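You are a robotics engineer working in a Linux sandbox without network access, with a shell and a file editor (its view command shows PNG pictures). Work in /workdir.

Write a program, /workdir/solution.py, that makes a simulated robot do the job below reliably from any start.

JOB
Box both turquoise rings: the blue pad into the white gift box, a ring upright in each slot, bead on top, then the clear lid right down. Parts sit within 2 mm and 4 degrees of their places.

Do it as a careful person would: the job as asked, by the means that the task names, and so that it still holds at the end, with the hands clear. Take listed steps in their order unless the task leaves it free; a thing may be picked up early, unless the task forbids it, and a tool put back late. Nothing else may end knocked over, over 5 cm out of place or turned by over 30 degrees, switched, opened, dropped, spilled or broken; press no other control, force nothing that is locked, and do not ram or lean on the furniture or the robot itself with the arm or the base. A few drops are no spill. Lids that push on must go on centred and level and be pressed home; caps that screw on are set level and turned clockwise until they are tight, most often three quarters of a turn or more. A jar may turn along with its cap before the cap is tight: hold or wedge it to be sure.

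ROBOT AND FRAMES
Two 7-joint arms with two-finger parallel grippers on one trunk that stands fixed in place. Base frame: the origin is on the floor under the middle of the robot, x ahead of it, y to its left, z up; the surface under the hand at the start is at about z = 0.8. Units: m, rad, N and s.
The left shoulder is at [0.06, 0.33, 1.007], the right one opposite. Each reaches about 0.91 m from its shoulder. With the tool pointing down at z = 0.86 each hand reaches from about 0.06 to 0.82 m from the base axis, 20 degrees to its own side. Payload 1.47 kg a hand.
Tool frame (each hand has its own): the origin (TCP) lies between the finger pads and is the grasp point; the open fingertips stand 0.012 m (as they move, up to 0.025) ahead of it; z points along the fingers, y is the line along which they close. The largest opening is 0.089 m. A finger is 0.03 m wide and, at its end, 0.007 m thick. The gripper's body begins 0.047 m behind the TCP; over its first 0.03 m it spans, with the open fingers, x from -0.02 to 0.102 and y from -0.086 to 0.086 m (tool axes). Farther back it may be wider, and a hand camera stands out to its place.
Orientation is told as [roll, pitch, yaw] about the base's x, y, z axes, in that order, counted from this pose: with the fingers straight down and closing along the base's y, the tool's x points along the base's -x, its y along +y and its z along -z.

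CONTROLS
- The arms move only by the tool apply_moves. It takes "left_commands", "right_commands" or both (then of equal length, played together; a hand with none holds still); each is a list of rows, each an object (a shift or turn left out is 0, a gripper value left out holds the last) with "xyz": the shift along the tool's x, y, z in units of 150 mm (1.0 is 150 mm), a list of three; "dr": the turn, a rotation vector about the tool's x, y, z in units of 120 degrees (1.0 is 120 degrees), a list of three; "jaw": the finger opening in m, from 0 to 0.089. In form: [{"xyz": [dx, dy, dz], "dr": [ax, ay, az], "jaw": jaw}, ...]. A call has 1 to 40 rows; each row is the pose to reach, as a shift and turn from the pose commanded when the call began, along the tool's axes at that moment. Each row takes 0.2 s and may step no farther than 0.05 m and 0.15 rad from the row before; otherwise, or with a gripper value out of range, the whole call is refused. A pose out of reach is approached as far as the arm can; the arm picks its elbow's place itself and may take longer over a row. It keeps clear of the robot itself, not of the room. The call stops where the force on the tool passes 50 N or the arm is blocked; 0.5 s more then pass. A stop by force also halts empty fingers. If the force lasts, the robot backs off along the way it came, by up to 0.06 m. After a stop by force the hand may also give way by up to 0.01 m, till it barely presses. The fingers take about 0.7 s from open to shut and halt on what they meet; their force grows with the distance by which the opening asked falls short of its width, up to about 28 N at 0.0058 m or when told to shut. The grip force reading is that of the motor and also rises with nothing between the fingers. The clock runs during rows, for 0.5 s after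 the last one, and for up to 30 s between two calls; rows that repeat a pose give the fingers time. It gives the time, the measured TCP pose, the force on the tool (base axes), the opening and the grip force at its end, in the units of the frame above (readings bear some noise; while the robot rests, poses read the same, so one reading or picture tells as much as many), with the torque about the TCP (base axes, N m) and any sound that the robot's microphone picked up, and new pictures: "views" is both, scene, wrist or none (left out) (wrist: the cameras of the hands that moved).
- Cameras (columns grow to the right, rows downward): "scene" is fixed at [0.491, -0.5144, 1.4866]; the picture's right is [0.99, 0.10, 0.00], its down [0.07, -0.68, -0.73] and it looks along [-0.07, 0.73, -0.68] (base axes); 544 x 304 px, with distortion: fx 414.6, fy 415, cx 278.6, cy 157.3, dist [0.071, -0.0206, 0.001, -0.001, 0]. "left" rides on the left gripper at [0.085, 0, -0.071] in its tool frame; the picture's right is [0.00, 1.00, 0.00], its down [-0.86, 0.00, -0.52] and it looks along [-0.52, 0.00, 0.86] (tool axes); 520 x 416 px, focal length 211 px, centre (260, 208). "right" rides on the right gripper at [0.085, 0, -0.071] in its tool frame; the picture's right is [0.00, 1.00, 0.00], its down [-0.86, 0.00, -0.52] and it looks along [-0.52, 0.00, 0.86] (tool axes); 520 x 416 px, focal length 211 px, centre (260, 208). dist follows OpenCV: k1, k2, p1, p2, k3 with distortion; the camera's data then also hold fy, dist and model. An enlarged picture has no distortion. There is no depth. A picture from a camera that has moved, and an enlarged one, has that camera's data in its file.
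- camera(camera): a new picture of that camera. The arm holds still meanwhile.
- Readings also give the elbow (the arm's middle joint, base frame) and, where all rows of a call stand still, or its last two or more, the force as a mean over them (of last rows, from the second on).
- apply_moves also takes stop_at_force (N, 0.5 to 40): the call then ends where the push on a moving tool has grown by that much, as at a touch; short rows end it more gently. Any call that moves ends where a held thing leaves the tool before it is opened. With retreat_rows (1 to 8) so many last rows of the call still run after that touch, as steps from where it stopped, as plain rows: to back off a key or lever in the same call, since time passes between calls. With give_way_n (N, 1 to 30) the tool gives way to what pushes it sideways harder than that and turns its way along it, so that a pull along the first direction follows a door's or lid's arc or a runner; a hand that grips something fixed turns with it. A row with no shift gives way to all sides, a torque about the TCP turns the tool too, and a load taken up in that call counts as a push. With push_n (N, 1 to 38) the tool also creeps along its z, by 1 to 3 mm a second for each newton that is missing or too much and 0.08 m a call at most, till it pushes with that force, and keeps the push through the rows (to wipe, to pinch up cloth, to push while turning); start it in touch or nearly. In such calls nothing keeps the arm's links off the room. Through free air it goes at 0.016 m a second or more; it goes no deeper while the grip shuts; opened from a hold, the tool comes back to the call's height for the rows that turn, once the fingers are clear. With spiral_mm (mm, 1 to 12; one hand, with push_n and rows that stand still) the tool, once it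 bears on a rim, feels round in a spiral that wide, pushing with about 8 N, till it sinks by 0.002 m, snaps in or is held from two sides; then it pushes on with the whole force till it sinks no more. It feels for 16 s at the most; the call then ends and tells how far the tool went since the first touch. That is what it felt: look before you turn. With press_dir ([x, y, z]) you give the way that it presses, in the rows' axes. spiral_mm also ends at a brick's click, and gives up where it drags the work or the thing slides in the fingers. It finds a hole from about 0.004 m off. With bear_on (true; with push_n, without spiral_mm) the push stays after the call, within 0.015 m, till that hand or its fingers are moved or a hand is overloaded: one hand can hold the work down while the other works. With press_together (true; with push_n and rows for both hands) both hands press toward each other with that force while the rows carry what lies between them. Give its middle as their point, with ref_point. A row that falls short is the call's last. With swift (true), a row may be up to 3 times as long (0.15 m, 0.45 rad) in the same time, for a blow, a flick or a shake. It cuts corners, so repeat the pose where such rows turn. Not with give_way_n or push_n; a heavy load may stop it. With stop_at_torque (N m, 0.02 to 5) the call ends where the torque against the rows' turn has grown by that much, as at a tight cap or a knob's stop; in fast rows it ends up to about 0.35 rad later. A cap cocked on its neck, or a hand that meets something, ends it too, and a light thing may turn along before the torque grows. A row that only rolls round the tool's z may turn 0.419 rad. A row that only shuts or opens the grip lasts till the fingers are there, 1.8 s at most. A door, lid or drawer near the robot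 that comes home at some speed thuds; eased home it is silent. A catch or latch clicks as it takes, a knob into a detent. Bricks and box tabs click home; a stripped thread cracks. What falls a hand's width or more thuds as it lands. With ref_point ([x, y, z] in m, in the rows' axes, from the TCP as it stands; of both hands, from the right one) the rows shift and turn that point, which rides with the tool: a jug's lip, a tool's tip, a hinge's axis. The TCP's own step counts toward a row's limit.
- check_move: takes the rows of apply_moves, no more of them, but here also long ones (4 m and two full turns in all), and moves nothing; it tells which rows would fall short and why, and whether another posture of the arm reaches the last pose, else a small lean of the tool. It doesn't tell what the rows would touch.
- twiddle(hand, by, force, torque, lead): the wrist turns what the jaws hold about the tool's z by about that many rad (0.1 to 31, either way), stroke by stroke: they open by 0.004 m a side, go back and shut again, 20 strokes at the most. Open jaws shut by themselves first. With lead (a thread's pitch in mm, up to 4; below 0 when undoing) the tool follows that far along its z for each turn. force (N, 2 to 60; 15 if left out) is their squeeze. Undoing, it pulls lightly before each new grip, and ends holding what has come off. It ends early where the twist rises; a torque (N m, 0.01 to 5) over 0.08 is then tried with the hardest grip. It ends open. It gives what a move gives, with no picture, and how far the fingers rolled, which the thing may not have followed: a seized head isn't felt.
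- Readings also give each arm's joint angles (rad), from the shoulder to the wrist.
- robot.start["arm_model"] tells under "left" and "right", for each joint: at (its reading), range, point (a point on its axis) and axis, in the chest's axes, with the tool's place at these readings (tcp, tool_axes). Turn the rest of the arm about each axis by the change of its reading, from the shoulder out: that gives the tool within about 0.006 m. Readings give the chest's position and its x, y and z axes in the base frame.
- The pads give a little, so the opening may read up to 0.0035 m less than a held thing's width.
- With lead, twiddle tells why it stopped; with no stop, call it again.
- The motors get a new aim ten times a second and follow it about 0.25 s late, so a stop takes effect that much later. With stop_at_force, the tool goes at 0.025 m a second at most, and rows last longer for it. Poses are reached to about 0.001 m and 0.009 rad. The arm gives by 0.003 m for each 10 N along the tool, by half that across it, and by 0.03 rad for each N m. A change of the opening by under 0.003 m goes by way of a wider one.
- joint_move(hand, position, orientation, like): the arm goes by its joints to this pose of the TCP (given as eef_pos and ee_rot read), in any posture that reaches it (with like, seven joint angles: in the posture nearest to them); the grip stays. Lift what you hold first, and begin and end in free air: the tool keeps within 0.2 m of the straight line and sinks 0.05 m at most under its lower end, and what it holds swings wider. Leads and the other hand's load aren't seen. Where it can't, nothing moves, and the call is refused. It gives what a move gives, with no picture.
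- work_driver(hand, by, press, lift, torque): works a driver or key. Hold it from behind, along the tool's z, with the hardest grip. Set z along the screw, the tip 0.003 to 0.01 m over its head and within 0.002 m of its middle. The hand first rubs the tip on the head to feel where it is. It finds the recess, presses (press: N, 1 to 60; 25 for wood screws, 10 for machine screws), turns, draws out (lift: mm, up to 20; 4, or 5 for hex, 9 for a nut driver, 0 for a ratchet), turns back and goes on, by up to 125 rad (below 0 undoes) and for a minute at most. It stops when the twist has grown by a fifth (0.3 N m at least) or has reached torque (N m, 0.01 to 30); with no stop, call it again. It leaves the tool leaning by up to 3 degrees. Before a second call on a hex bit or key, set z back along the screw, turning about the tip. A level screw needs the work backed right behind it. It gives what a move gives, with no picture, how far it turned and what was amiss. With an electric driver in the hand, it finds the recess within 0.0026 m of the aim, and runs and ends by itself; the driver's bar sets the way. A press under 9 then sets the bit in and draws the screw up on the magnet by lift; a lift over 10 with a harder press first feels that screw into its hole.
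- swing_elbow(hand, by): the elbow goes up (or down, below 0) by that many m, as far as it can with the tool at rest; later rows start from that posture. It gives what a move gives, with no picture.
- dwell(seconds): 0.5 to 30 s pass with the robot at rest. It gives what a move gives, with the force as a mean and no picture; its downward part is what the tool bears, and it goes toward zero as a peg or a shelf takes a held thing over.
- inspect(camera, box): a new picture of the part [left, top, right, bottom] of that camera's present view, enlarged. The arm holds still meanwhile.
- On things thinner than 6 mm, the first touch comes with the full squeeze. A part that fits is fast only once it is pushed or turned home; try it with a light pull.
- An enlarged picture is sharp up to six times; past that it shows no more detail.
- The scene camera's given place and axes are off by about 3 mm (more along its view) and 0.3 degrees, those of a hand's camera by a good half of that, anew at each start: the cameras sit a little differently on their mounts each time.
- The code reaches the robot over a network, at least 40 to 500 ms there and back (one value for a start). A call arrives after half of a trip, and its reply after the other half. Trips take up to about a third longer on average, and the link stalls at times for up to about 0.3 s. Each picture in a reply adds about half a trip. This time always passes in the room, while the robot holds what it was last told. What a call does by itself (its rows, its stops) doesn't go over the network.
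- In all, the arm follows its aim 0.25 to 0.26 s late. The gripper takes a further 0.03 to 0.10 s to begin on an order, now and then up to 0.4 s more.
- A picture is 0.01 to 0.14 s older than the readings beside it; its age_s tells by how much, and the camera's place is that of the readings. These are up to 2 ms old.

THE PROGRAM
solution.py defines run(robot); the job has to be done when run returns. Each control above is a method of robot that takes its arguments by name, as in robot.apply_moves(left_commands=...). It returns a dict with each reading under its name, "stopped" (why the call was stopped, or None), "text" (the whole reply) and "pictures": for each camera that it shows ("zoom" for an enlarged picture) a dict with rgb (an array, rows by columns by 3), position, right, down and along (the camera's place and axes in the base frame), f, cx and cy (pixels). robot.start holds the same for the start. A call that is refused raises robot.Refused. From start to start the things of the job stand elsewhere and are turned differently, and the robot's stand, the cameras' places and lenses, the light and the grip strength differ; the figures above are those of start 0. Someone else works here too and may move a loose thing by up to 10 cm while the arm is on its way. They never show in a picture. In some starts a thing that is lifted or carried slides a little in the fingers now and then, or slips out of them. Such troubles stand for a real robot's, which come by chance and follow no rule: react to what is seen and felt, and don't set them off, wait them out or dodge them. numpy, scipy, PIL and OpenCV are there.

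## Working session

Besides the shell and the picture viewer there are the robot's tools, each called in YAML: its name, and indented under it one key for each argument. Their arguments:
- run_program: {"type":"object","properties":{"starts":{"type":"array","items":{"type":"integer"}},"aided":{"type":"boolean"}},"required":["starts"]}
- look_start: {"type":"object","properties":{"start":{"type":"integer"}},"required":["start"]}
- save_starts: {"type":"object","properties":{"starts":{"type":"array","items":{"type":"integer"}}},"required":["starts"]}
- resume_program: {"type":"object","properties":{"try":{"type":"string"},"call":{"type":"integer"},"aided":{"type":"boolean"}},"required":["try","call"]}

Start 0 reads:
t: 0.0
left_eef_pos: [0.3909, 0.248, 1.0565]
left_ee_rot: [0.0, 0.0, 0.0]
left_force: [1.0, 0.0, 0.2]
left_ft_torque: [0.03, 0.0, 0.0]
left_opening: 0.0886
left_gripper_force: 0.0
left_joint angles: [0.616, -0.496, -0.291, 2.229, -0.14, 1.393, -2.759]
left_elbow: [-0.0101, 0.3968, 1.2902]
right_eef_pos: [0.3571, -0.1608, 1.0939]
right_ee_rot: [0.0, 0.0, 0.0]
right_force: [0.2, -0.1, 0.5]
right_ft_torque: [0.01, -0.02, -0.01]
right_opening: 0.0886
right_gripper_force: 0.0
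right_joint angles: [1.115, -0.52, -0.44, 2.108, -0.213, 1.513, -2.402]
right_elbow: [0.0339, -0.4344, 1.2851]
chest position: [0.0001, 0.0, 1.007]
chest axes: [[1.0, 0.0, 0.0], [0.0, 1.0, 0.0], [0.0, 0.0, 1.0]]
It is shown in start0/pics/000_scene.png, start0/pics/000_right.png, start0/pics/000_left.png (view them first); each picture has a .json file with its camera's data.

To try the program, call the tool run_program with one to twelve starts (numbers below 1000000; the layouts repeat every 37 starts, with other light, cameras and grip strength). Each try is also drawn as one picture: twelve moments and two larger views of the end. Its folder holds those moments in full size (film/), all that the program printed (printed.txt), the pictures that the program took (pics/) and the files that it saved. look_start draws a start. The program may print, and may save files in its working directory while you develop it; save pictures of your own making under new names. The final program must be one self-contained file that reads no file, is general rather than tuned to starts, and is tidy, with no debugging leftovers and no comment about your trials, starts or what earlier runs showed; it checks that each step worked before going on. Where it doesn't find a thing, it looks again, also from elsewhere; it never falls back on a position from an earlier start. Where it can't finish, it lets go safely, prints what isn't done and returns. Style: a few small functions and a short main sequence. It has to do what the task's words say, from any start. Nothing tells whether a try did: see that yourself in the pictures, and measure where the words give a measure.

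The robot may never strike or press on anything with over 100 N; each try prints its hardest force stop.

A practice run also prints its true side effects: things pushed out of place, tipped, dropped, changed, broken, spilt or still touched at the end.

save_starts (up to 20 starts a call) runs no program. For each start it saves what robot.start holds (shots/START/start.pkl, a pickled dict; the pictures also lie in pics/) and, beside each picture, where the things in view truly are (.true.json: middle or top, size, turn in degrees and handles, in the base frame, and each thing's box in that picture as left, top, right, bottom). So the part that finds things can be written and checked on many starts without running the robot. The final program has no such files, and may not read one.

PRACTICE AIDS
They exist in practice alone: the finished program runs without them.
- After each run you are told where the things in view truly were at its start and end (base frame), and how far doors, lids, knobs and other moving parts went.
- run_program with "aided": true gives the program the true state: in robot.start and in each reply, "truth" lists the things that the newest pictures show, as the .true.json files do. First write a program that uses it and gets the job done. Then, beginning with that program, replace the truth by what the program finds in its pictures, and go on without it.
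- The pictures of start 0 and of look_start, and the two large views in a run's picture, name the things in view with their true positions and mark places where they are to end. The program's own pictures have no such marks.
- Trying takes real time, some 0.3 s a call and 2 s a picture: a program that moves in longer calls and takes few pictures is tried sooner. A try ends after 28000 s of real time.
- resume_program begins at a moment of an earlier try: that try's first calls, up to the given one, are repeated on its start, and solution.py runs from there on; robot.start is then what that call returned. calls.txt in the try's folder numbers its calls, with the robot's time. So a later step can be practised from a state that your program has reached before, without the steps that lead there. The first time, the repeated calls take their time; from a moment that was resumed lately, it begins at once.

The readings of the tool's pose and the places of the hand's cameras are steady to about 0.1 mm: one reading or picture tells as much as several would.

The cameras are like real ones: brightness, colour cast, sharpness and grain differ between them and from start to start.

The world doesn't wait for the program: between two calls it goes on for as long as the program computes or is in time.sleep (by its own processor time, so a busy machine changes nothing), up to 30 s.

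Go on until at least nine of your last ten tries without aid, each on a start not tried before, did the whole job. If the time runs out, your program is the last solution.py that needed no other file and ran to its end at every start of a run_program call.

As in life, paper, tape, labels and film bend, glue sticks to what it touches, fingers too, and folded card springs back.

```bash
cd /workdir; ls -laR . | head -50; cat start0/pics/*.json; nproc; free -g; python3 -c "import cv2, numpy, scipy; print(cv2.__version__, numpy.__version__, scipy.__version__)"; pip list 2>/dev/null
```

```text
.:
total 16
drwxr-xr-x  4 agent agent 4096 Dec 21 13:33 .
drwxr-xr-x 22 root  root  4096 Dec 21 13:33 ..
drwxr-xr-x  2 agent agent 4096 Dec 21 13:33 pics
drwxr-xr-x  3 agent agent 4096 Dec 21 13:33 start0

./pics:
total 8
drwxr-xr-x 2 agent agent 4096 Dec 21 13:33 .
drwxr-xr-x 4 agent agent 4096 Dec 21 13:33 ..

./start0:
total 12
drwxr-xr-x 3 agent agent 4096 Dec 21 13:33 .
drwxr-xr-x 4 agent agent 4096 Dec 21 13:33 ..
drwxr-xr-x 2 agent agent 4096 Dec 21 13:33 pics

./start0/pics:
total 780
drwxr-xr-x 2 agent agent   4096 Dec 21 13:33 .
drwxr-xr-x 3 agent agent   4096 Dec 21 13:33 ..
-rw-r--r-- 1 agent agent    194 Jan  1  1970 000_left.json
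-rw-r--r-- 1 agent agent 289699 Jan  1  1970 000_left.png
-rw-r--r-- 1 agent agent    196 Jan  1  1970 000_right.json
-rw-r--r-- 1 agent agent 277707 Jan  1  1970 000_right.png
-rw-r--r-- 1 agent agent    271 Jan  1  1970 000_scene.json
-rw-r--r-- 1 agent agent 208209 Jan  1  1970 000_scene.png
{"position": [0.3054, 0.247, 1.1265], "right": [-0.0005, 1.0, 0.0004], "down": [0.8568, 0.0002, 0.5159], "along": [0.5159, 0.0006, -0.8568], "f": 210.6, "cx": 260.0, "cy": 208.0, "age_s": 0.041}{"position": [0.2726, -0.1606, 1.1651], "right": [-0.0008, 1.0, 0.0003], "down": [0.8566, 0.0006, 0.5159], "along": [0.5159, 0.0006, -0.8566], "f": 210.6, "cx": 260.0, "cy": 208.0, "age_s": 0.036}{"position": [0.491, -0.5144, 1.4866], "right": [0.995, 0.1003, 0.0], "down": [0.0684, -0.6779, -0.732], "along": [-0.0734, 0.7283, -0.6813], "f": 414.6, "cx": 278.6, "cy": 157.3, "fy": 415.0, "dist": [0.071, -0.0206, 0.001, -0.001, 0], "model": "radial", "age_s": 0.124}2
               total        used        free      shared  buff/cache   available
Mem:               3           0           3           0           0           3
Swap:              0           0           0
4.12.0 2.3.5 1.16.1
```

View /workdir/start0/pics/000_scene.png

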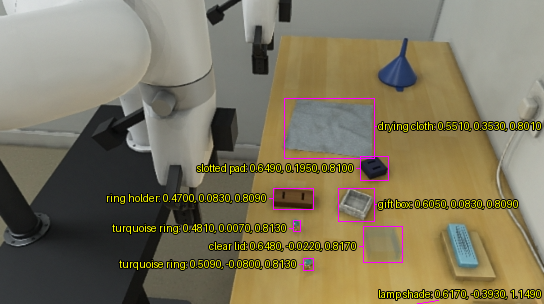

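View /workdir/start0/pics/000_right.png

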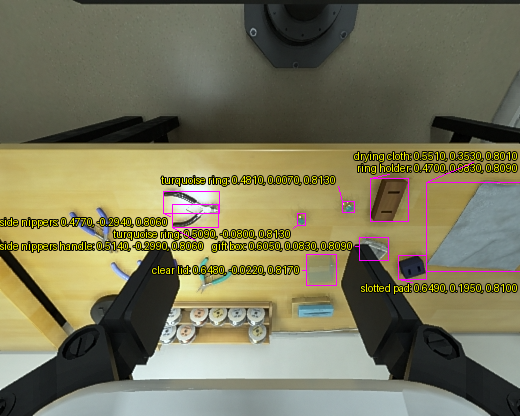

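View /workdir/start0/pics/000_left.png

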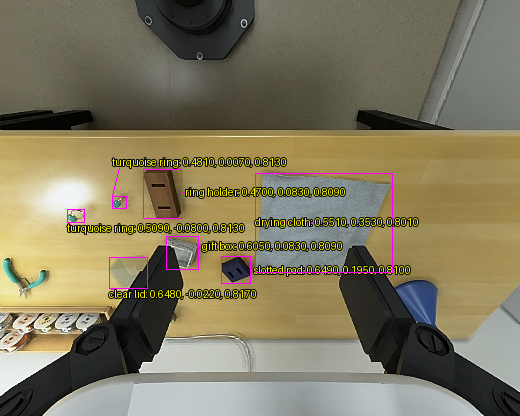

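save_starts:
  starts: [0,1,2,3,4,5,6,7,8,9,10,11,12,13,14,15,16,17,18,19]

```text
shots/0: start.pkl, pics/000_scene.true.json, pics/000_right.true.json, pics/000_left.true.json
shots/1: start.pkl, pics/000_scene.true.json, pics/000_right.true.json, pics/000_left.true.json
shots/2: start.pkl, pics/000_scene.true.json, pics/000_right.true.json, pics/000_left.true.json
shots/3: start.pkl, pics/000_scene.true.json, pics/000_right.true.json, pics/000_left.true.json
shots/4: start.pkl, pics/000_scene.true.json, pics/000_right.true.json, pics/000_left.true.json
shots/5: start.pkl, pics/000_scene.true.json, pics/000_right.true.json, pics/000_left.true.json
shots/6: start.pkl, pics/000_scene.true.json, pics/000_right.true.json, pics/000_left.true.json
shots/7: start.pkl, pics/000_scene.true.json, pics/000_right.true.json, pics/000_left.true.json
shots/8: start.pkl, pics/000_scene.true.json, pics/000_right.true.json, pics/000_left.true.json
shots/9: start.pkl, pics/000_scene.true.json, pics/000_right.true.json, pics/000_left.true.json
shots/10: start.pkl, pics/000_scene.true.json, pics/000_right.true.json, pics/000_left.true.json
shots/11: start.pkl, pics/000_scene.true.json, pics/000_right.true.json, pics/000_left.true.json
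shots/12: start.pkl, pics/000_scene.true.json, pics/000_right.true.json, pics/000_left.true.json
shots/13: start.pkl, pics/000_scene.true.json, pics/000_right.true.json, pics/000_left.true.json
shots/14: start.pkl, pics/000_scene.true.json, pics/000_right.true.json, pics/000_left.true.json
shots/15: start.pkl, pics/000_scene.true.json, pics/000_right.true.json, pics/000_left.true.json
shots/16: start.pkl, pics/000_scene.true.json, pics/000_right.true.json, pics/000_left.true.json
shots/17: start.pkl, pics/000_scene.true.json, pics/000_right.true.json, pics/000_left.true.json
shots/18: start.pkl, pics/000_scene.true.json, pics/000_right.true.json, pics/000_left.true.json
shots/19: start.pkl, pics/000_scene.true.json, pics/000_right.true.json, pics/000_left.true.json
```

look_start:
  start: 1

```text
t: 0.0
left_eef_pos: [0.3939, 0.2428, 1.0582]
left_ee_rot: [0.0, -0.002, 0.0]
left_force: [-0.4, -1.2, 0.5]
left_ft_torque: [-0.01, -0.01, 0.0]
left_opening: 0.0887
left_gripper_force: 0.0
left_joint angles: [1.426, -0.78, -0.805, 2.182, -0.534, 1.562, -2.347]
left_elbow: [0.0704, 0.5139, 1.2416]
right_eef_pos: [0.3778, -0.1028, 1.0814]
right_ee_rot: [0.0, 0.0, 0.0]
right_force: [0.0, 0.3, -0.5]
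right_ft_torque: [-0.01, -0.01, -0.01]
right_opening: 0.0887
right_gripper_force: 0.1
right_joint angles: [0.827, -0.302, -0.175, 2.016, -0.052, 1.422, -2.471]
right_elbow: [0.0423, -0.3643, 1.3019]
chest position: [-0.0001, -0.0001, 1.007]
chest axes: [[1.0, -0.0002, 0.0], [0.0002, 1.0, 0.0], [0.0, 0.0, 1.0]]
pictures: runs/002_start1/pics/000_scene.png, runs/002_start1/pics/000_right.png, runs/002_start1/pics/000_left.png
```

save_starts:
  starts: [20,21,22,23,24,25,26,27,28,29,30,31,32,33,34,35,36]

```text
shots/20: start.pkl, pics/000_scene.true.json, pics/000_right.true.json, pics/000_left.true.json
shots/21: start.pkl, pics/000_scene.true.json, pics/000_right.true.json, pics/000_left.true.json
shots/22: start.pkl, pics/000_scene.true.json, pics/000_right.true.json, pics/000_left.true.json
shots/23: start.pkl, pics/000_scene.true.json, pics/000_right.true.json, pics/000_left.true.json
shots/24: start.pkl, pics/000_scene.true.json, pics/000_right.true.json, pics/000_left.true.json
shots/25: start.pkl, pics/000_scene.true.json, pics/000_right.true.json, pics/000_left.true.json
shots/26: start.pkl, pics/000_scene.true.json, pics/000_right.true.json, pics/000_left.true.json
shots/27: start.pkl, pics/000_scene.true.json, pics/000_right.true.json, pics/000_left.true.json
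shots/28: start.pkl, pics/000_scene.true.json, pics/000_right.true.json, pics/000_left.true.json
shots/29: start.pkl, pics/000_scene.true.json, pics/000_right.true.json, pics/000_left.true.json
shots/30: start.pkl, pics/000_scene.true.json, pics/000_right.true.json, pics/000_left.true.json
shots/31: start.pkl, pics/000_scene.true.json, pics/000_right.true.json, pics/000_left.true.json
shots/32: start.pkl, pics/000_scene.true.json, pics/000_right.true.json, pics/000_left.true.json
shots/33: start.pkl, pics/000_scene.true.json, pics/000_right.true.json, pics/000_left.true.json
shots/34: start.pkl, pics/000_scene.true.json, pics/000_right.true.json, pics/000_left.true.json
shots/35: start.pkl, pics/000_scene.true.json, pics/000_right.true.json, pics/000_left.true.json
shots/36: start.pkl, pics/000_scene.true.json, pics/000_right.true.json, pics/000_left.true.json
```

```bash
cd /workdir; cat shots/0/pics/000_scene.true.json; echo; cat shots/0/pics/000_right.true.json; echo; python3 -c "
import pickle
d=pickle.load(open('shots/0/start.pkl','rb'))
for k,v in d.items():
    if k=='pictures':
        for c,p in v.items(): print(c,{a:(b if a!='rgb' else b.shape) for a,b in p.items()})
    else: print(k,repr(v))
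"
```

```text
{"time_s": 0.0, "things": [{"name": "gift box", "centre": [0.605, 0.083, 0.809], "size": [0.058, 0.058, 0.019], "yaw": 157.0, "tilt": 0, "foot_top_z": [0.8, 0.819], "box": [338, 188, 374, 221]}, {"name": "slotted pad", "centre": [0.649, 0.195, 0.81], "size": [0.045, 0.045, 0.02], "yaw": 29.0, "tilt": 0, "foot_top_z": [0.8, 0.82], "box": [360, 156, 388, 180]}, {"name": "turquoise ring", "centre": [0.509, -0.08, 0.813], "size": [0.02, 0.011, 0.026], "yaw": 36.0, "tilt": 0, "foot_top_z": [0.8, 0.826], "box": [303, 258, 313, 270]}, {"name": "turquoise ring", "centre": [0.481, 0.007, 0.813], "size": [0.02, 0.011, 0.026], "yaw": -51.0, "tilt": 0, "foot_top_z": [0.8, 0.826], "box": [293, 220, 300, 231]}, {"name": "clear lid", "centre": [0.648, -0.022, 0.817], "size": [0.058, 0.058, 0.035], "yaw": 7.0, "tilt": 0, "foot_top_z": [0.8, 0.835], "box": [363, 226, 402, 262]}, {"name": "ring holder", "centre": [0.47, 0.083, 0.809], "size": [0.038, 0.084, 0.018], "yaw": -90.0, "tilt": 0, "foot_top_z": [0.8, 0.818], "box": [273, 188, 313, 209]}, {"name": "drying cloth", "centre": [0.551, 0.353, 0.801], "corners": [[0.668, 0.453, 0.805], [0.453, 0.468, 0.803], [0.433, 0.252, 0.805], [0.65, 0.236, 0.801]], "top_z": 0.806, "box": [284, 98, 374, 158]}, {"name": "side nippers", "centre": [0.477, -0.294, 0.806], "size": [0.1, 0.052, 0.012], "yaw": 92.0, "tilt": 0, "foot_top_z": [0.8, 0.812]}, {"name": "lamp shade", "centre": [0.617, -0.393, 1.149], "handles": [[0.597, -0.384, 1.19]], "moves": "turns", "axis": [0.81, 0.59, 0.0], "pivot": [0.591, -0.41, 1.224], "now": 0.0, "shut_open": [-40.0, 40.0], "box": [407, 305, 469, 318]}, {"name": "side nippers handle", "centre": [0.514, -0.299, 0.806], "moves": "turns", "axis": [0.0, -0.01, 1.0], "pivot": [0.491, -0.264, 0.806], "now": 25.0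, "shut_open": [25.0, 0.0]}]}
{"time_s": 0.0, "things": [{"name": "gift box", "centre": [0.605, 0.083, 0.809], "size": [0.058, 0.058, 0.019], "yaw": 157.0, "tilt": 0, "foot_top_z": [0.8, 0.819], "box": [359, 237, 388, 260]}, {"name": "slotted pad", "centre": [0.649, 0.195, 0.81], "size": [0.045, 0.045, 0.02], "yaw": 29.0, "tilt": 0, "foot_top_z": [0.8, 0.82], "box": [398, 255, 426, 279]}, {"name": "turquoise ring", "centre": [0.509, -0.08, 0.813], "size": [0.02, 0.011, 0.026], "yaw": 36.0, "tilt": 0, "foot_top_z": [0.8, 0.826], "box": [297, 213, 305, 225]}, {"name": "turquoise ring", "centre": [0.481, 0.007, 0.813], "size": [0.02, 0.011, 0.026], "yaw": -51.0, "tilt": 0, "foot_top_z": [0.8, 0.826], "box": [342, 201, 354, 212]}, {"name": "clear lid", "centre": [0.648, -0.022, 0.817], "size": [0.058, 0.058, 0.035], "yaw": 7.0, "tilt": 0, "foot_top_z": [0.8, 0.835], "box": [306, 254, 336, 285]}, {"name": "ring holder", "centre": [0.47, 0.083, 0.809], "size": [0.038, 0.084, 0.018], "yaw": -90.0, "tilt": 0, "foot_top_z": [0.8, 0.818], "box": [370, 178, 408, 221]}, {"name": "drying cloth", "centre": [0.551, 0.353, 0.801], "corners": [[0.668, 0.453, 0.805], [0.453, 0.468, 0.803], [0.433, 0.252, 0.805], [0.65, 0.236, 0.801]], "top_z": 0.806, "box": [426, 182, 520, 271]}, {"name": "side nippers", "centre": [0.477, -0.294, 0.806], "size": [0.1, 0.052, 0.012], "yaw": 92.0, "tilt": 0, "foot_top_z": [0.8, 0.812], "box": [163, 191, 219, 213]}, {"name": "lamp shade", "centre": [0.617, -0.393, 1.149], "handles": [[0.597, -0.384, 1.19]], "moves": "turns", "axis": [0.81, 0.59, 0.0], "pivot": [0.591, -0.41, 1.224], "now": 0.0, "shut_open": [-40.0, 40.0]}, {"name": "side nippers handle", "centre": [0.514, -0.299, 0.806], "moves": "turns", "axis": [0.0, -0.01, 1.0], "pivot": [0.491, -0.264, 0.806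], "now": 25.0, "shut_open": [25.0, 0.0], "box": [172, 204, 218, 227]}]}
stopped None
text 't: 0.0\nleft_eef_pos: [0.3909, 0.248, 1.0565]\nleft_ee_rot: [0.0, 0.0, 0.0]\nleft_force: [1.0, 0.0, 0.2]\nleft_ft_torque: [0.03, 0.0, 0.0]\nleft_opening: 0.0886\nleft_gripper_force: 0.0\nleft_joint angles: [0.616, -0.496, -0.291, 2.229, -0.14, 1.393, -2.759]\nleft_elbow: [-0.0101, 0.3968, 1.2902]\nright_eef_pos: [0.3571, -0.1608, 1.0939]\nright_ee_rot: [0.0, 0.0, 0.0]\nright_force: [0.2, -0.1, 0.5]\nright_ft_torque: [0.01, -0.02, -0.01]\nright_opening: 0.0886\nright_gripper_force: 0.0\nright_joint angles: [1.115, -0.52, -0.44, 2.108, -0.213, 1.513, -2.402]\nright_elbow: [0.0339, -0.4344, 1.2851]\nchest position: [0.0001, 0.0, 1.007]\nchest axes: [[1.0, 0.0, 0.0], [0.0, 1.0, 0.0], [0.0, 0.0, 1.0]]'
t 0.0
left_eef_pos [0.3909, 0.248, 1.0565]
left_ee_rot [0.0, 0.0, 0.0]
left_force [1.0, 0.0, 0.2]
left_ft_torque [0.03, 0.0, 0.0]
left_opening 0.0886
left_gripper_force 0.0
left_joint angles [0.616, -0.496, -0.291, 2.229, -0.14, 1.393, -2.759]
left_elbow [-0.0101, 0.3968, 1.2902]
right_eef_pos [0.3571, -0.1608, 1.0939]
right_ee_rot [0.0, 0.0, 0.0]
right_force [0.2, -0.1, 0.5]
right_ft_torque [0.01, -0.02, -0.01]
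right_opening 0.0886
right_gripper_force 0.0
right_joint angles [1.115, -0.52, -0.44, 2.108, -0.213, 1.513, -2.402]
right_elbow [0.0339, -0.4344, 1.2851]
chest position [0.0001, 0.0, 1.007]
chest axes [[1.0, 0.0, 0.0], [0.0, 1.0, 0.0], [0.0, 0.0, 1.0]]
scene {'position': array([ 0.491 , -0.5144,  1.4866]), 'right': array([0.995 , 0.1003, 0.    ]), 'down': array([ 0.0684, -0.6779, -0.732 ]), 'along': array([-0.0734,  0.7283, -0.6813]), 'f': 414.6, 'cx': 278.6, 'cy': 157.3, 'fy': 415.0, 'dist': array([ 0.071 , -0.0206,  0.001 , -0.001 ,  0.    ]), 'model': 'radial', 'age_s': 0.124, 'rgb': (304, 544, 3)}
right {'position': array([ 0.2726, -0.1606,  1.1651]), 'right': array([-8.e-04,  1.e+00,  3.e-04]), 'down': array([8.566e-01, 6.000e-04, 5.159e-01]), 'along': array([ 5.159e-01,  6.000e-04, -8.566e-01]), 'f': 210.6, 'cx': 260.0, 'cy': 208.0, 'age_s': 0.036, 'rgb': (416, 520, 3)}
left {'position': array([0.3054, 0.247 , 1.1265]), 'right': array([-5.e-04,  1.e+00,  4.e-04]), 'down': array([8.568e-01, 2.000e-04, 5.159e-01]), 'along': array([ 5.159e-01,  6.000e-04, -8.568e-01]), 'f': 210.6, 'cx': 260.0, 'cy': 208.0, 'age_s': 0.041, 'rgb': (416, 520, 3)}
arm_model {'left': {'at': [0.61523, -0.49567, -0.29077, 2.22913, -0.1391, 1.39225, -2.75884], 'range': [[-3.05433, 3.05433], [-2.02458, 2.05949], [-3.05433, 3.05433], [-0.05236, 3.15905], [-3.05433, 3.05433], [-1.65806, 3.10669], [-3.05433, 3.05433]], 'point': [[0.06, 0.33, 0.0], [0.06, 0.33, 0.0], [-0.0538, 0.4104, 0.2577], [-0.009, 0.3972, 0.2817], [0.3203, 0.2762, 0.2963], [0.3203, 0.2762, 0.2963], [0.3908, 0.2478, 0.1993]], 'axis': [[0.0, 0.0, -1.0], [0.5771, 0.8166, 0.0], [0.3884, -0.2745, -0.8796], [0.3469, 0.9279, -0.1364], [-0.9129, 0.3674, 0.1777], [0.3734, 0.9277, 0.0], [0.0001, 0.0, 1.0]], 'slides': [False, False, False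, False, False, False, False], 'tcp': [0.3908, 0.2478, 0.0495], 'tool_axes': [[-1.0, -0.0001, 0.0001], [-0.0001, 1.0, 0.0], [-0.0001, 0.0, -1.0]]}, 'right': {'at': [1.11509, -0.51941, -0.43947, 2.10766, -0.21328, 1.51285, -2.4014], 'range': [[-3.05433, 3.05433], [-2.02458, 2.05949], [-3.05433, 3.05433], [-0.05236, 3.15905], [-3.05433, 3.05433], [-1.65806, 3.10669], [-3.05433, 3.05433]], 'point': [[0.06, -0.33, 0.0], [0.06, -0.33, 0.0], [-0.004, -0.4606, 0.2544], [0.0342, -0.4334, 0.2779], [0.301, -0.2119, 0.3337], [0.301, -0.2119, 0.3337], [0.3571, -0.1607, 0.2367]], 'axis': [[0.0, 0.0, 1.0], [-0.898, 0.44, 0.0], [-0.2184, -0.4457, 0.8681], [-0.6501, 0.7299, 0.2112], [0.7371, 0.6733, -0.0579], [-0.6745, 0.7383, -0.0002], [0.0002, -0.0001, -1.0]], 'slides': [False, False, False, False, False, False, False], 'tcp': [0.3571, -0.1607, 0.0869], 'tool_axes': [[-1.0, 0.0, -0.0002], [0.0, 1.0, -0.0001], [0.0002, -0.0001, -1.0]]}}
```

```bash
cd /workdir; cat > summ.py <<'E'
import json,pickle
for s in range(37):
    th={}
    for c in ['scene','left','right']:
        for t in json.load(open(f'shots/{s}/pics/000_{c}.true.json'))['things']:
            th.setdefault((t['name'],tuple(t['centre'])),[t,''])
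            if 'box' in t: th[(t['name'],tuple(t['centre']))][1]+=c[0]
    d=pickle.load(open(f'shots/{s}/start.pkl','rb'))
    print('==',s,d['left_eef_pos'],d['right_eef_pos'],d['chest position'],d['pictures']['scene']['position'])
    oth=[]
    for k,(t,c) in sorted(th.items()):
        if t['name'] in('gift box','slotted pad','turquoise ring','clear lid','ring holder'):
            print('   ',t['name'],t['centre'],t.get('size'),t.get('yaw'),t.get('tilt'),c)
        else: oth.append((t['name'],t['centre']))
    print('    ',oth)
E
python3 summ.py | head -170
```

```text
== 0 [0.3909, 0.248, 1.0565] [0.3571, -0.1608, 1.0939] [0.0001, 0.0, 1.007] [ 0.491  -0.5144  1.4866]
    clear lid [0.648, -0.022, 0.817] [0.058, 0.058, 0.035] 7.0 0 slr
    gift box [0.605, 0.083, 0.809] [0.058, 0.058, 0.019] 157.0 0 slr
    ring holder [0.47, 0.083, 0.809] [0.038, 0.084, 0.018] -90.0 0 slr
    slotted pad [0.649, 0.195, 0.81] [0.045, 0.045, 0.02] 29.0 0 slr
    turquoise ring [0.481, 0.007, 0.813] [0.02, 0.011, 0.026] -51.0 0 slr
    turquoise ring [0.509, -0.08, 0.813] [0.02, 0.011, 0.026] 36.0 0 slr
     [('drying cloth', [0.551, 0.353, 0.801]), ('lamp shade', [0.617, -0.393, 1.149]), ('side nippers', [0.477, -0.294, 0.806]), ('side nippers handle', [0.514, -0.299, 0.806])]
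== 1 [0.3939, 0.2428, 1.0582] [0.3778, -0.1028, 1.0814] [-0.0001, -0.0001, 1.007] [0.7428 0.6228 1.3751]
    clear lid [0.494, -0.029, 0.817] [0.058, 0.058, 0.035] -55.0 0 slr
    gift box [0.617, 0.17, 0.809] [0.058, 0.058, 0.019] 133.0 0 slr
    ring holder [0.47, 0.083, 0.809] [0.038, 0.084, 0.018] -90.0 0 slr
    slotted pad [0.456, 0.195, 0.81] [0.045, 0.045, 0.02] -93.0 0 slr
    turquoise ring [0.4, 0.018, 0.813] [0.02, 0.011, 0.026] 169.0 0 slr
    turquoise ring [0.592, 0.041, 0.813] [0.02, 0.011, 0.026] 1.0 0 sr
     [('drying cloth', [0.551, 0.353, 0.801]), ('lamp shade', [0.617, -0.393, 1.149]), ('side nippers', [0.476, -0.294, 0.806]), ('side nippers handle', [0.514, -0.299, 0.806])]
== 2 [0.3809, 0.0913, 1.1154] [0.398, -0.236, 1.0951] [-0.0, -0.0001, 1.007] [ 0.7939 -0.361   1.541 ]
    clear lid [0.533, -0.144, 0.817] [0.058, 0.058, 0.035] -166.0 0 slr
    gift box [0.609, -0.031, 0.809] [0.058, 0.058, 0.019] 61.0 0 slr
    ring holder [0.47, -0.017, 0.809] [0.038, 0.084, 0.018] -90.0 0 slr
    slotted pad [0.53, 0.074, 0.81] [0.045, 0.045, 0.02] -101.0 0 slr
    turquoise ring [0.433, -0.117, 0.813] [0.02, 0.011, 0.026] 62.0 0 slr
    turquoise ring [0.47, -0.057, 0.813] [0.02, 0.011, 0.026] 18.0 0 slr
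     [('drying cloth', [0.551, 0.253, 0.801]), ('round-nose pliers', [0.704, -0.374, 0.805]), ('round-nose pliers handle', [0.674, -0.4, 0.806]), ('side nippers', [0.476, -0.394, 0.806]), ('side nippers handle', [0.514, -0.399, 0.806])]
== 3 [0.4616, 0.0283, 1.017] [0.3316, -0.2085, 1.121] [0.0001, 0.0001, 1.007] [ 0.1709 -0.6268  1.4449]
    clear lid [0.52, -0.257, 0.817] [0.058, 0.058, 0.035] -95.0 0 slr
    gift box [0.567, -0.106, 0.809] [0.058, 0.058, 0.019] 166.0 0 slr
    ring holder [0.47, -0.067, 0.809] [0.038, 0.084, 0.018] -90.0 0 slr
    slotted pad [0.57, 0.019, 0.81] [0.045, 0.045, 0.02] 88.0 0 slr
    turquoise ring [0.432, -0.249, 0.813] [0.02, 0.011, 0.026] 167.0 0 slr
    turquoise ring [0.505, -0.146, 0.813] [0.02, 0.011, 0.026] 138.0 0 slr
     [('buffing block', [0.796, -0.164, 0.824]), ('drying cloth', [0.551, 0.203, 0.801]), ('side nippers', [0.476, -0.444, 0.806]), ('side nippers handle', [0.514, -0.449, 0.806])]
== 4 [0.381, 0.0896, 1.0845] [0.338, -0.1976, 1.1249] [0.0001, 0.0, 1.0069] [0.7601 0.5028 1.3737]
    clear lid [0.465, -0.104, 0.817] [0.058, 0.058, 0.035] -131.0 0 slr
    gift box [0.586, -0.13, 0.809] [0.058, 0.058, 0.019] -3.0 0 slr
    ring holder [0.525, -0.024, 0.809] [0.038, 0.084, 0.018] -97.0 0 slr
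    slotted pad [0.668, -0.01, 0.81] [0.045, 0.045, 0.02] -120.0 0 slr
    turquoise ring [0.451, 0.063, 0.813] [0.02, 0.011, 0.026] -49.0 0 slr
    turquoise ring [0.545, -0.027, 0.82] [0.02, 0.011, 0.026] -97.0 0 slr
     [('drying cloth', [0.551, 0.253, 0.801]), ('lamp shade', [0.617, -0.493, 1.149]), ('side nippers', [0.476, -0.394, 0.806]), ('side nippers handle', [0.514, -0.399, 0.806])]
== 5 [0.4347, 0.1584, 1.0588] [0.3654, -0.1411, 1.0946] [0.0001, 0.0, 1.0069] [0.6422 0.5688 1.4125]
    clear lid [0.449, -0.176, 0.817] [0.058, 0.058, 0.035] 169.0 0 slr
    gift box [0.667, 0.033, 0.809] [0.058, 0.058, 0.019] 179.0 0 slr
    ring holder [0.496, -0.027, 0.809] [0.038, 0.084, 0.018] -100.0 0 slr
    slotted pad [0.452, 0.058, 0.81] [0.045, 0.045, 0.02] 99.0 0 slr
    turquoise ring [0.416, -0.106, 0.813] [0.02, 0.011, 0.026] -130.0 0 slr
    turquoise ring [0.513, -0.006, 0.813] [0.02, 0.011, 0.026] 175.0 20 slr
     [('drying cloth', [0.551, 0.253, 0.801]), ('lamp shade', [0.617, -0.493, 1.149]), ('side nippers', [0.476, -0.394, 0.806]), ('side nippers handle', [0.514, -0.399, 0.806])]
== 6 [0.4107, 0.2133, 1.0853] [0.3556, -0.1642, 1.1035] [0.0, -0.0, 1.0072] [ 0.5958 -0.5132  1.507 ]
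    clear lid [0.696, -0.083, 0.817] [0.058, 0.058, 0.035] 175.0 0 slr
    gift box [0.695, 0.063, 0.809] [0.058, 0.058, 0.019] -24.0 0 slr
    ring holder [0.52, 0.033, 0.809] [0.038, 0.084, 0.018] -90.0 0 slr
    slotted pad [0.591, 0.129, 0.81] [0.045, 0.045, 0.02] -13.0 0 slr
    turquoise ring [0.51, -0.098, 0.813] [0.02, 0.011, 0.026] -24.0 0 slr
    turquoise ring [0.585, -0.034, 0.813] [0.02, 0.011, 0.026] -78.0 0 slr
     [('drying cloth', [0.601, 0.303, 0.801]), ('side nippers', [0.527, -0.344, 0.806]), ('side nippers handle', [0.564, -0.349, 0.806])]
== 7 [0.3679, 0.1339, 1.0783] [0.3992, -0.2337, 1.0969] [0.0001, -0.0001, 1.007] [ 0.697  -0.465   1.5323]
    clear lid [0.564, -0.165, 0.817] [0.058, 0.058, 0.035] 143.0 0 slr
    gift box [0.612, 0.043, 0.809] [0.058, 0.058, 0.019] 78.0 0 slr
    ring holder [0.47, -0.067, 0.809] [0.038, 0.084, 0.018] -90.0 0 slr
    slotted pad [0.488, 0.0, 0.81] [0.045, 0.045, 0.02] -112.0 0 slr
    turquoise ring [0.416, -0.017, 0.813] [0.02, 0.011, 0.026] 129.0 0 slr
    turquoise ring [0.583, -0.034, 0.813] [0.02, 0.011, 0.026] 26.0 0 slr
     [('drying cloth', [0.551, 0.203, 0.801]), ('side nippers', [0.476, -0.444, 0.806]), ('side nippers handle', [0.514, -0.449, 0.806])]
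== 8 [0.4183, 0.1981, 1.0552] [0.452, -0.0997, 1.0541] [0.0001, 0.0, 1.0071] [0.7623 0.8079 1.7523]
    clear lid [0.717, -0.011, 0.817] [0.058, 0.058, 0.035] -136.0 0 sr
    gift box [0.59, -0.028, 0.809] [0.058, 0.058, 0.019] -54.0 0 slr
    ring holder [0.539, 0.08, 0.809] [0.038, 0.084, 0.018] -115.0 0 slr
    slotted pad [0.515, 0.17, 0.81] [0.045, 0.045, 0.02] -101.0 0 slr
    turquoise ring [0.52, 0.089, 0.82] [0.02, 0.011, 0.026] -115.0 0 slr
    turquoise ring [0.631, 0.197, 0.813] [0.02, 0.011, 0.026] -103.0 0 slr
     [('drying cloth', [0.601, 0.353, 0.801]), ('lamp shade', [0.667, -0.393, 1.149]), ('round-nose pliers', [0.754, -0.274, 0.805]), ('round-nose pliers handle', [0.724, -0.299, 0.806]), ('side nippers', [0.527, -0.294, 0.806]), ('side nippers handle', [0.564, -0.299, 0.806])]
== 9 [0.3196, 0.0213, 1.1425] [0.3887, -0.2511, 1.0778] [-0.0, -0.0001, 1.007] [0.7366 0.4392 1.3689]
    clear lid [0.542, -0.281, 0.817] [0.058, 0.058, 0.035] 112.0 0 slr
    gift box [0.584, -0.171, 0.809] [0.058, 0.058, 0.019] -68.0 0 slr
    ring holder [0.475, -0.086, 0.809] [0.038, 0.084, 0.018] -109.0 0 slr
    slotted pad [0.655, -0.012, 0.81] [0.045, 0.045, 0.02] 12.0 0 slr
    turquoise ring [0.424, -0.16, 0.804] [0.02, 0.011, 0.026] -4.0 81 slr
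    turquoise ring [0.495, -0.093, 0.82] [0.02, 0.011, 0.026] -109.0 0 slr
     [('drying cloth', [0.551, 0.153, 0.801]), ('lamp shade', [0.617, -0.593, 1.149]), ('side nippers', [0.476, -0.494, 0.806]), ('side nippers handle', [0.514, -0.499, 0.806])]
== 10 [0.381, 0.0905, 1.1012] [0.3622, -0.2882, 1.0829] [-0.0001, 0.0001, 1.0071] [0.6541 0.3909 1.5099]
    clear lid [0.478, -0.243, 0.817] [0.058, 0.058, 0.035] -34.0 0 slr
    gift box [0.648, -0.158, 0.809] [0.058, 0.058, 0.019] -95.0 0 slr
    ring holder [0.47, -0.067, 0.809] [0.038, 0.084, 0.018] -90.0 0 slr
    slotted pad [0.513, 0.037, 0.81] [0.045, 0.045, 0.02] 98.0 0 slr
    turquoise ring [0.548, -0.241, 0.813] [0.02, 0.011, 0.026] 98.0 0 slr
    turquoise ring [0.608, -0.009, 0.813] [0.02, 0.011, 0.026] 132.0 0 slr
     [('drying cloth', [0.551, 0.203, 0.801]), ('lamp shade', [0.617, -0.543, 1.149]), ('round-nose pliers handle', [0.674, -0.45, 0.806]), ('side nippers', [0.476, -0.444, 0.806]), ('side nippers handle', [0.514, -0.449, 0.806])]
== 11 [0.4279, 0.1754, 1.0576] [0.3378, -0.1983, 1.1156] [0.0001, -0.0, 1.007] [0.7488 0.4309 1.536 ]
    clear lid [0.645, -0.2, 0.817] [0.058, 0.058, 0.035] -147.0 0 slr
    gift box [0.677, -0.067, 0.809] [0.058, 0.058, 0.019] -6.0 0 slr
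    ring holder [0.57, -0.017, 0.809] [0.038, 0.084, 0.018] -90.0 0 slr
    slotted pad [0.715, 0.028, 0.81] [0.045, 0.045, 0.02] 39.0 0 slr
    turquoise ring [0.524, -0.077, 0.813] [0.02, 0.011, 0.026] 176.0 0 slr
    turquoise ring [0.58, 0.044, 0.813] [0.02, 0.011, 0.026] -152.0 0 sl
     [('drying cloth', [0.651, 0.253, 0.801]), ('side nippers', [0.576, -0.394, 0.806])]
== 12 [0.3812, 0.0901, 1.1123] [0.4065, -0.2215, 1.0581] [0.0, 0.0001, 1.0069] [ 0.6285 -0.5563  1.5597]
    clear lid [0.647, -0.24, 0.817] [0.058, 0.058, 0.035] -39.0 0 slr
    gift box [0.647, -0.109, 0.809] [0.058, 0.058, 0.019] 6.0 0 slr
    ring holder [0.52, -0.067, 0.809] [0.038, 0.084, 0.018] -90.0 0 slr
    slotted pad [0.679, -0.02, 0.81] [0.045, 0.045, 0.02] -136.0 0 sl
    turquoise ring [0.553, -0.121, 0.813] [0.02, 0.011, 0.026] -159.0 0 slr
    turquoise ring [0.628, 0.035, 0.813] [0.02, 0.011, 0.026] -11.0 0 slr
     [('drying cloth', [0.601, 0.203, 0.801]), ('side nippers', [0.526, -0.444, 0.806]), ('side nippers handle', [0.564, -0.449, 0.806])]
== 13 [0.3556, 0.164, 1.1396] [0.436, -0.2627, 1.1103] [-0.0001, -0.0, 1.0071] [0.588  0.5074 1.5147]
    clear lid [0.736, -0.17, 0.817] [0.058, 0.058, 0.035] -177.0 0 slr
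    gift box [0.711, -0.082, 0.809] [0.058, 0.058, 0.019] -120.0 0 slr
    ring holder [0.57, -0.017, 0.809] [0.038, 0.084, 0.018] -90.0 0 slr
    slotted pad [0.559, 0.072, 0.81] [0.045, 0.045, 0.02] 56.0 0 slr
    turquoise ring [0.575, -0.076, 0.813] [0.02, 0.011, 0.026] -79.0 0 slr
    turquoise ring [0.697, 0.099, 0.813] [0.02, 0.011, 0.026] -76.0 0 slr
     [('side nippers', [0.576, -0.394, 0.806]), ('side nippers handle', [0.614, -0.399, 0.806])]
== 14 [0.3793, 0.0976, 1.1321] [0.3757, -0.2699, 1.0673] [0.0, 0.0001, 1.007] [ 0.8461 -0.6383  1.3346]
    clear lid [0.583, -0.254, 0.817] [0.058, 0.058, 0.035] -160.0 0 slr
    gift box [0.668, -0.074, 0.809] [0.058, 0.058, 0.019] 151.0 0 slr
    ring holder [0.52, -0.067, 0.809] [0.038, 0.084, 0.018] -90.0 0 slr
    slotted pad [0.558, 0.047, 0.81] [0.045, 0.045, 0.02] 114.0 0 slr
    turquoise ring [0.544, -0.137, 0.813] [0.02, 0.011, 0.026] -15.0 0 slr
    turquoise ring [0.61, -0.14, 0.813] [0.02, 0.011, 0.026] 120.0 0 slr
     [('drying cloth', [0.601, 0.203, 0.801]), ('lamp shade', [0.667, -0.543, 1.149]), ('side nippers', [0.526, -0.444, 0.806]), ('side nippers handle', [0.564, -0.449, 0.806])]
== 15 [0.3837, 0.0783, 1.0765] [0.4168, -0.2009, 1.0804] [0.0001, 0.0, 1.007] [0.4763 0.5697 1.4166]
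    clear lid [0.671, -0.211, 0.817] [0.058, 0.058, 0.035] -168.0 0 slr
    gift box [0.542, 0.032, 0.809] [0.058, 0.058, 0.019] -88.0 0 slr
    ring holder [0.47, -0.067, 0.809] [0.038, 0.084, 0.018] -90.0 0 slr
    slotted pad [0.45, 0.03, 0.81] [0.045, 0.045, 0.02] 156.0 0 slr
    turquoise ring [0.449, -0.135, 0.813] [0.02, 0.011, 0.026] 67.0 0 slr
    turquoise ring [0.673, -0.124, 0.813] [0.02, 0.011, 0.026] 66.0 0 sr
     [('drying cloth', [0.551, 0.203, 0.801]), ('lamp shade', [0.617, -0.543, 1.149]), ('round-nose pliers', [0.704, -0.424, 0.805]), ('side nippers', [0.476, -0.444, 0.806]), ('side nippers handle', [0.514, -0.449, 0.806])]
== 16 [0.3627, 0.1473, 1.1275] [0.3497, -0.176, 1.105] [0.0002, -0.0002, 1.007] [0.6138 0.4864 1.5257]
    clear lid [0.673, -0.198, 0.817] [0.058, 0.058, 0.035] 112.0 0 slr
    gift box [0.678, -0.055, 0.809] [0.058, 0.058, 0.019] 30.0 0 slr
    ring holder [0.57, -0.017, 0.809] [0.038, 0.084, 0.018] -90.0 0 slr
    slotted pad [0.571, 0.071, 0.81] [0.045, 0.045, 0.02] -105.0 0 slr
    turquoise ring [0.5, 0.11, 0.813] [0.02, 0.011, 0.026] 132.0 0 slr
    turquoise ring [0.754, -0.038, 0.813] [0.02, 0.011, 0.026] 7.0 0 slr
     [('drying cloth', [0.651, 0.253, 0.801]), ('side nippers', [0.577, -0.394, 0.806])]
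== 17 [0.3408, 0.1929, 1.1418] [0.4163, -0.2021, 1.0505] [-0.0, -0.0003, 1.0068] [ 0.7706 -0.5502  1.3966]
    clear lid [0.637, -0.137, 0.817] [0.058, 0.058, 0.035] -167.0 0 slr
    gift box [0.679, 0.048, 0.809] [0.058, 0.058, 0.019] 36.0 0 slr
    ring holder [0.534, -0.047, 0.809] [0.038, 0.084, 0.018] -84.0 0 slr
    slotted pad [0.499, 0.089, 0.81] [0.045, 0.045, 0.02] 123.0 0 slr
    turquoise ring [0.513, -0.049, 0.82] [0.02, 0.011, 0.026] -84.0 0 slr
    turquoise ring [0.587, 0.094, 0.813] [0.02, 0.011, 0.026] -48.0 0 slr
     [('drying cloth', [0.551, 0.253, 0.801]), ('lamp shade', [0.617, -0.493, 1.149]), ('round-nose pliers', [0.704, -0.374, 0.805]), ('round-nose pliers handle', [0.674, -0.4, 0.806]), ('side nippers', [0.476, -0.394, 0.806]), ('side nippers handle', [0.514, -0.399, 0.806])]
== 18 [0.3608, 0.1521, 1.1172] [0.3625, -0.1488, 1.1089] [-0.0001, 0.0001, 1.0069] [0.8618 0.4772 1.4087]
    clear lid [0.626, -0.162, 0.817] [0.058, 0.058, 0.035] 169.0 0 slr
    gift box [0.708, 0.042, 0.809] [0.058, 0.058, 0.019] -170.0 0 slr
    ring holder [0.52, -0.017, 0.809] [0.038, 0.084, 0.018] -90.0 0 slr
    slotted pad [0.596, 0.113, 0.81] [0.045, 0.045, 0.02] -93.0 0 slr
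    turquoise ring [0.471, -0.189, 0.813] [0.02, 0.011, 0.026] 68.0 0 slr
    turquoise ring [0.617, -0.06, 0.813] [0.02, 0.011, 0.026] -4.0 0 sr
     [('drying cloth', [0.601, 0.253, 0.801]), ('side nippers', [0.527, -0.394, 0.806]), ('side nippers handle', [0.564, -0.399, 0.806])]
== 19 [0.3859, 0.0663, 1.0538] [0.3801, -0.2641, 1.1051] [-0.0001, 0.0001, 1.0069] [0.5546 0.379  1.5488]
    clear lid [0.481, -0.155, 0.817] [0.058, 0.058, 0.035] 62.0 0 slr
    gift box [0.66, -0.107, 0.809] [0.058, 0.058, 0.019] 44.0 0 slr
    ring holder [0.47, -0.067, 0.809] [0.038, 0.084, 0.018] -90.0 0 slr
    slotted pad [0.571, 0.051, 0.81] [0.045, 0.045, 0.02] 135.0 0 slr
    turquoise ring [0.501, -0.237, 0.813] [0.02, 0.011, 0.026] 115.0 0 slr
    turquoise ring [0.528, -0.081, 0.813] [0.02, 0.011, 0.026] -141.0 0 slr
     [('drying cloth', [0.551, 0.203, 0.801]), ('lamp shade', [0.617, -0.543, 1.149]), ('side nippers', [0.476, -0.444, 0.806]), ('side nippers handle', [0.514, -0.449, 0.806])]
== 20 [0.4285, 0.1749, 1.042] [0.3621, -0.1488, 1.1189] [0.0001, 0.0, 1.0071] [ 0.8301 -0.2654  1.6121]
    clear lid [0.54, -0.091, 0.817] [0.058, 0.058, 0.035] 169.0 0 slr
    gift box [0.657, 0.023, 0.809] [0.058, 0.058, 0.019] 68.0 0 slr
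    ring holder [0.52, 0.033, 0.809] [0.038, 0.084, 0.018] -90.0 0 slr
    slotted pad [0.705, 0.142, 0.81] [0.045, 0.045, 0.02] 96.0 0 slr
    turquoise ring [0.448, 0.04, 0.813] [0.02, 0.011, 0.026] -157.0 0 slr
    turquoise ring [0.521, 0.115, 0.813] [0.02, 0.011, 0.026] 123.0 0 slr
     [('drying cloth', [0.601, 0.303, 0.801]), ('side nippers', [0.527, -0.344, 0.806]), ('side nippers handle', [0.564, -0.349, 0.806])]
== 21 [0.3732, 0.1189, 1.0682] [0.4143, -0.2062, 1.072] [0.0001, 0.0001, 1.007] [0.6188 0.4603 1.5291]
    clear lid [0.559, -0.074, 0.817] [0.058, 0.058, 0.035] -94.0 0 slrTraceback (most recent call last):
  File "/workdir/summ.py", line 15, in <module>
    print('    ',oth)
    ~~~~~^^^^^^^^^^^^
BrokenPipeError: [Errno 32] Broken pipe
```

```bash
cd /workdir; mkdir -p view; python3 -c "
import pickle,cv2,numpy as np
for k in range(3):
    ims=[]
    for s in range(k*12,k*12+12):
        d=pickle.load(open(f'shots/{s}/start.pkl','rb'))
        im=d['pictures']['scene']['rgb'][:,:,::-1].copy()
        cv2.putText(im,str(s),(5,20),0,0.7,(0,0,255),2)
        ims.append(im)
    cv2.imwrite(f'view/scene{k}.png',np.vstack([np.hstack(ims[i*3:i*3+3]) for i in range(4)]))
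"
```

```text
(no output)
```

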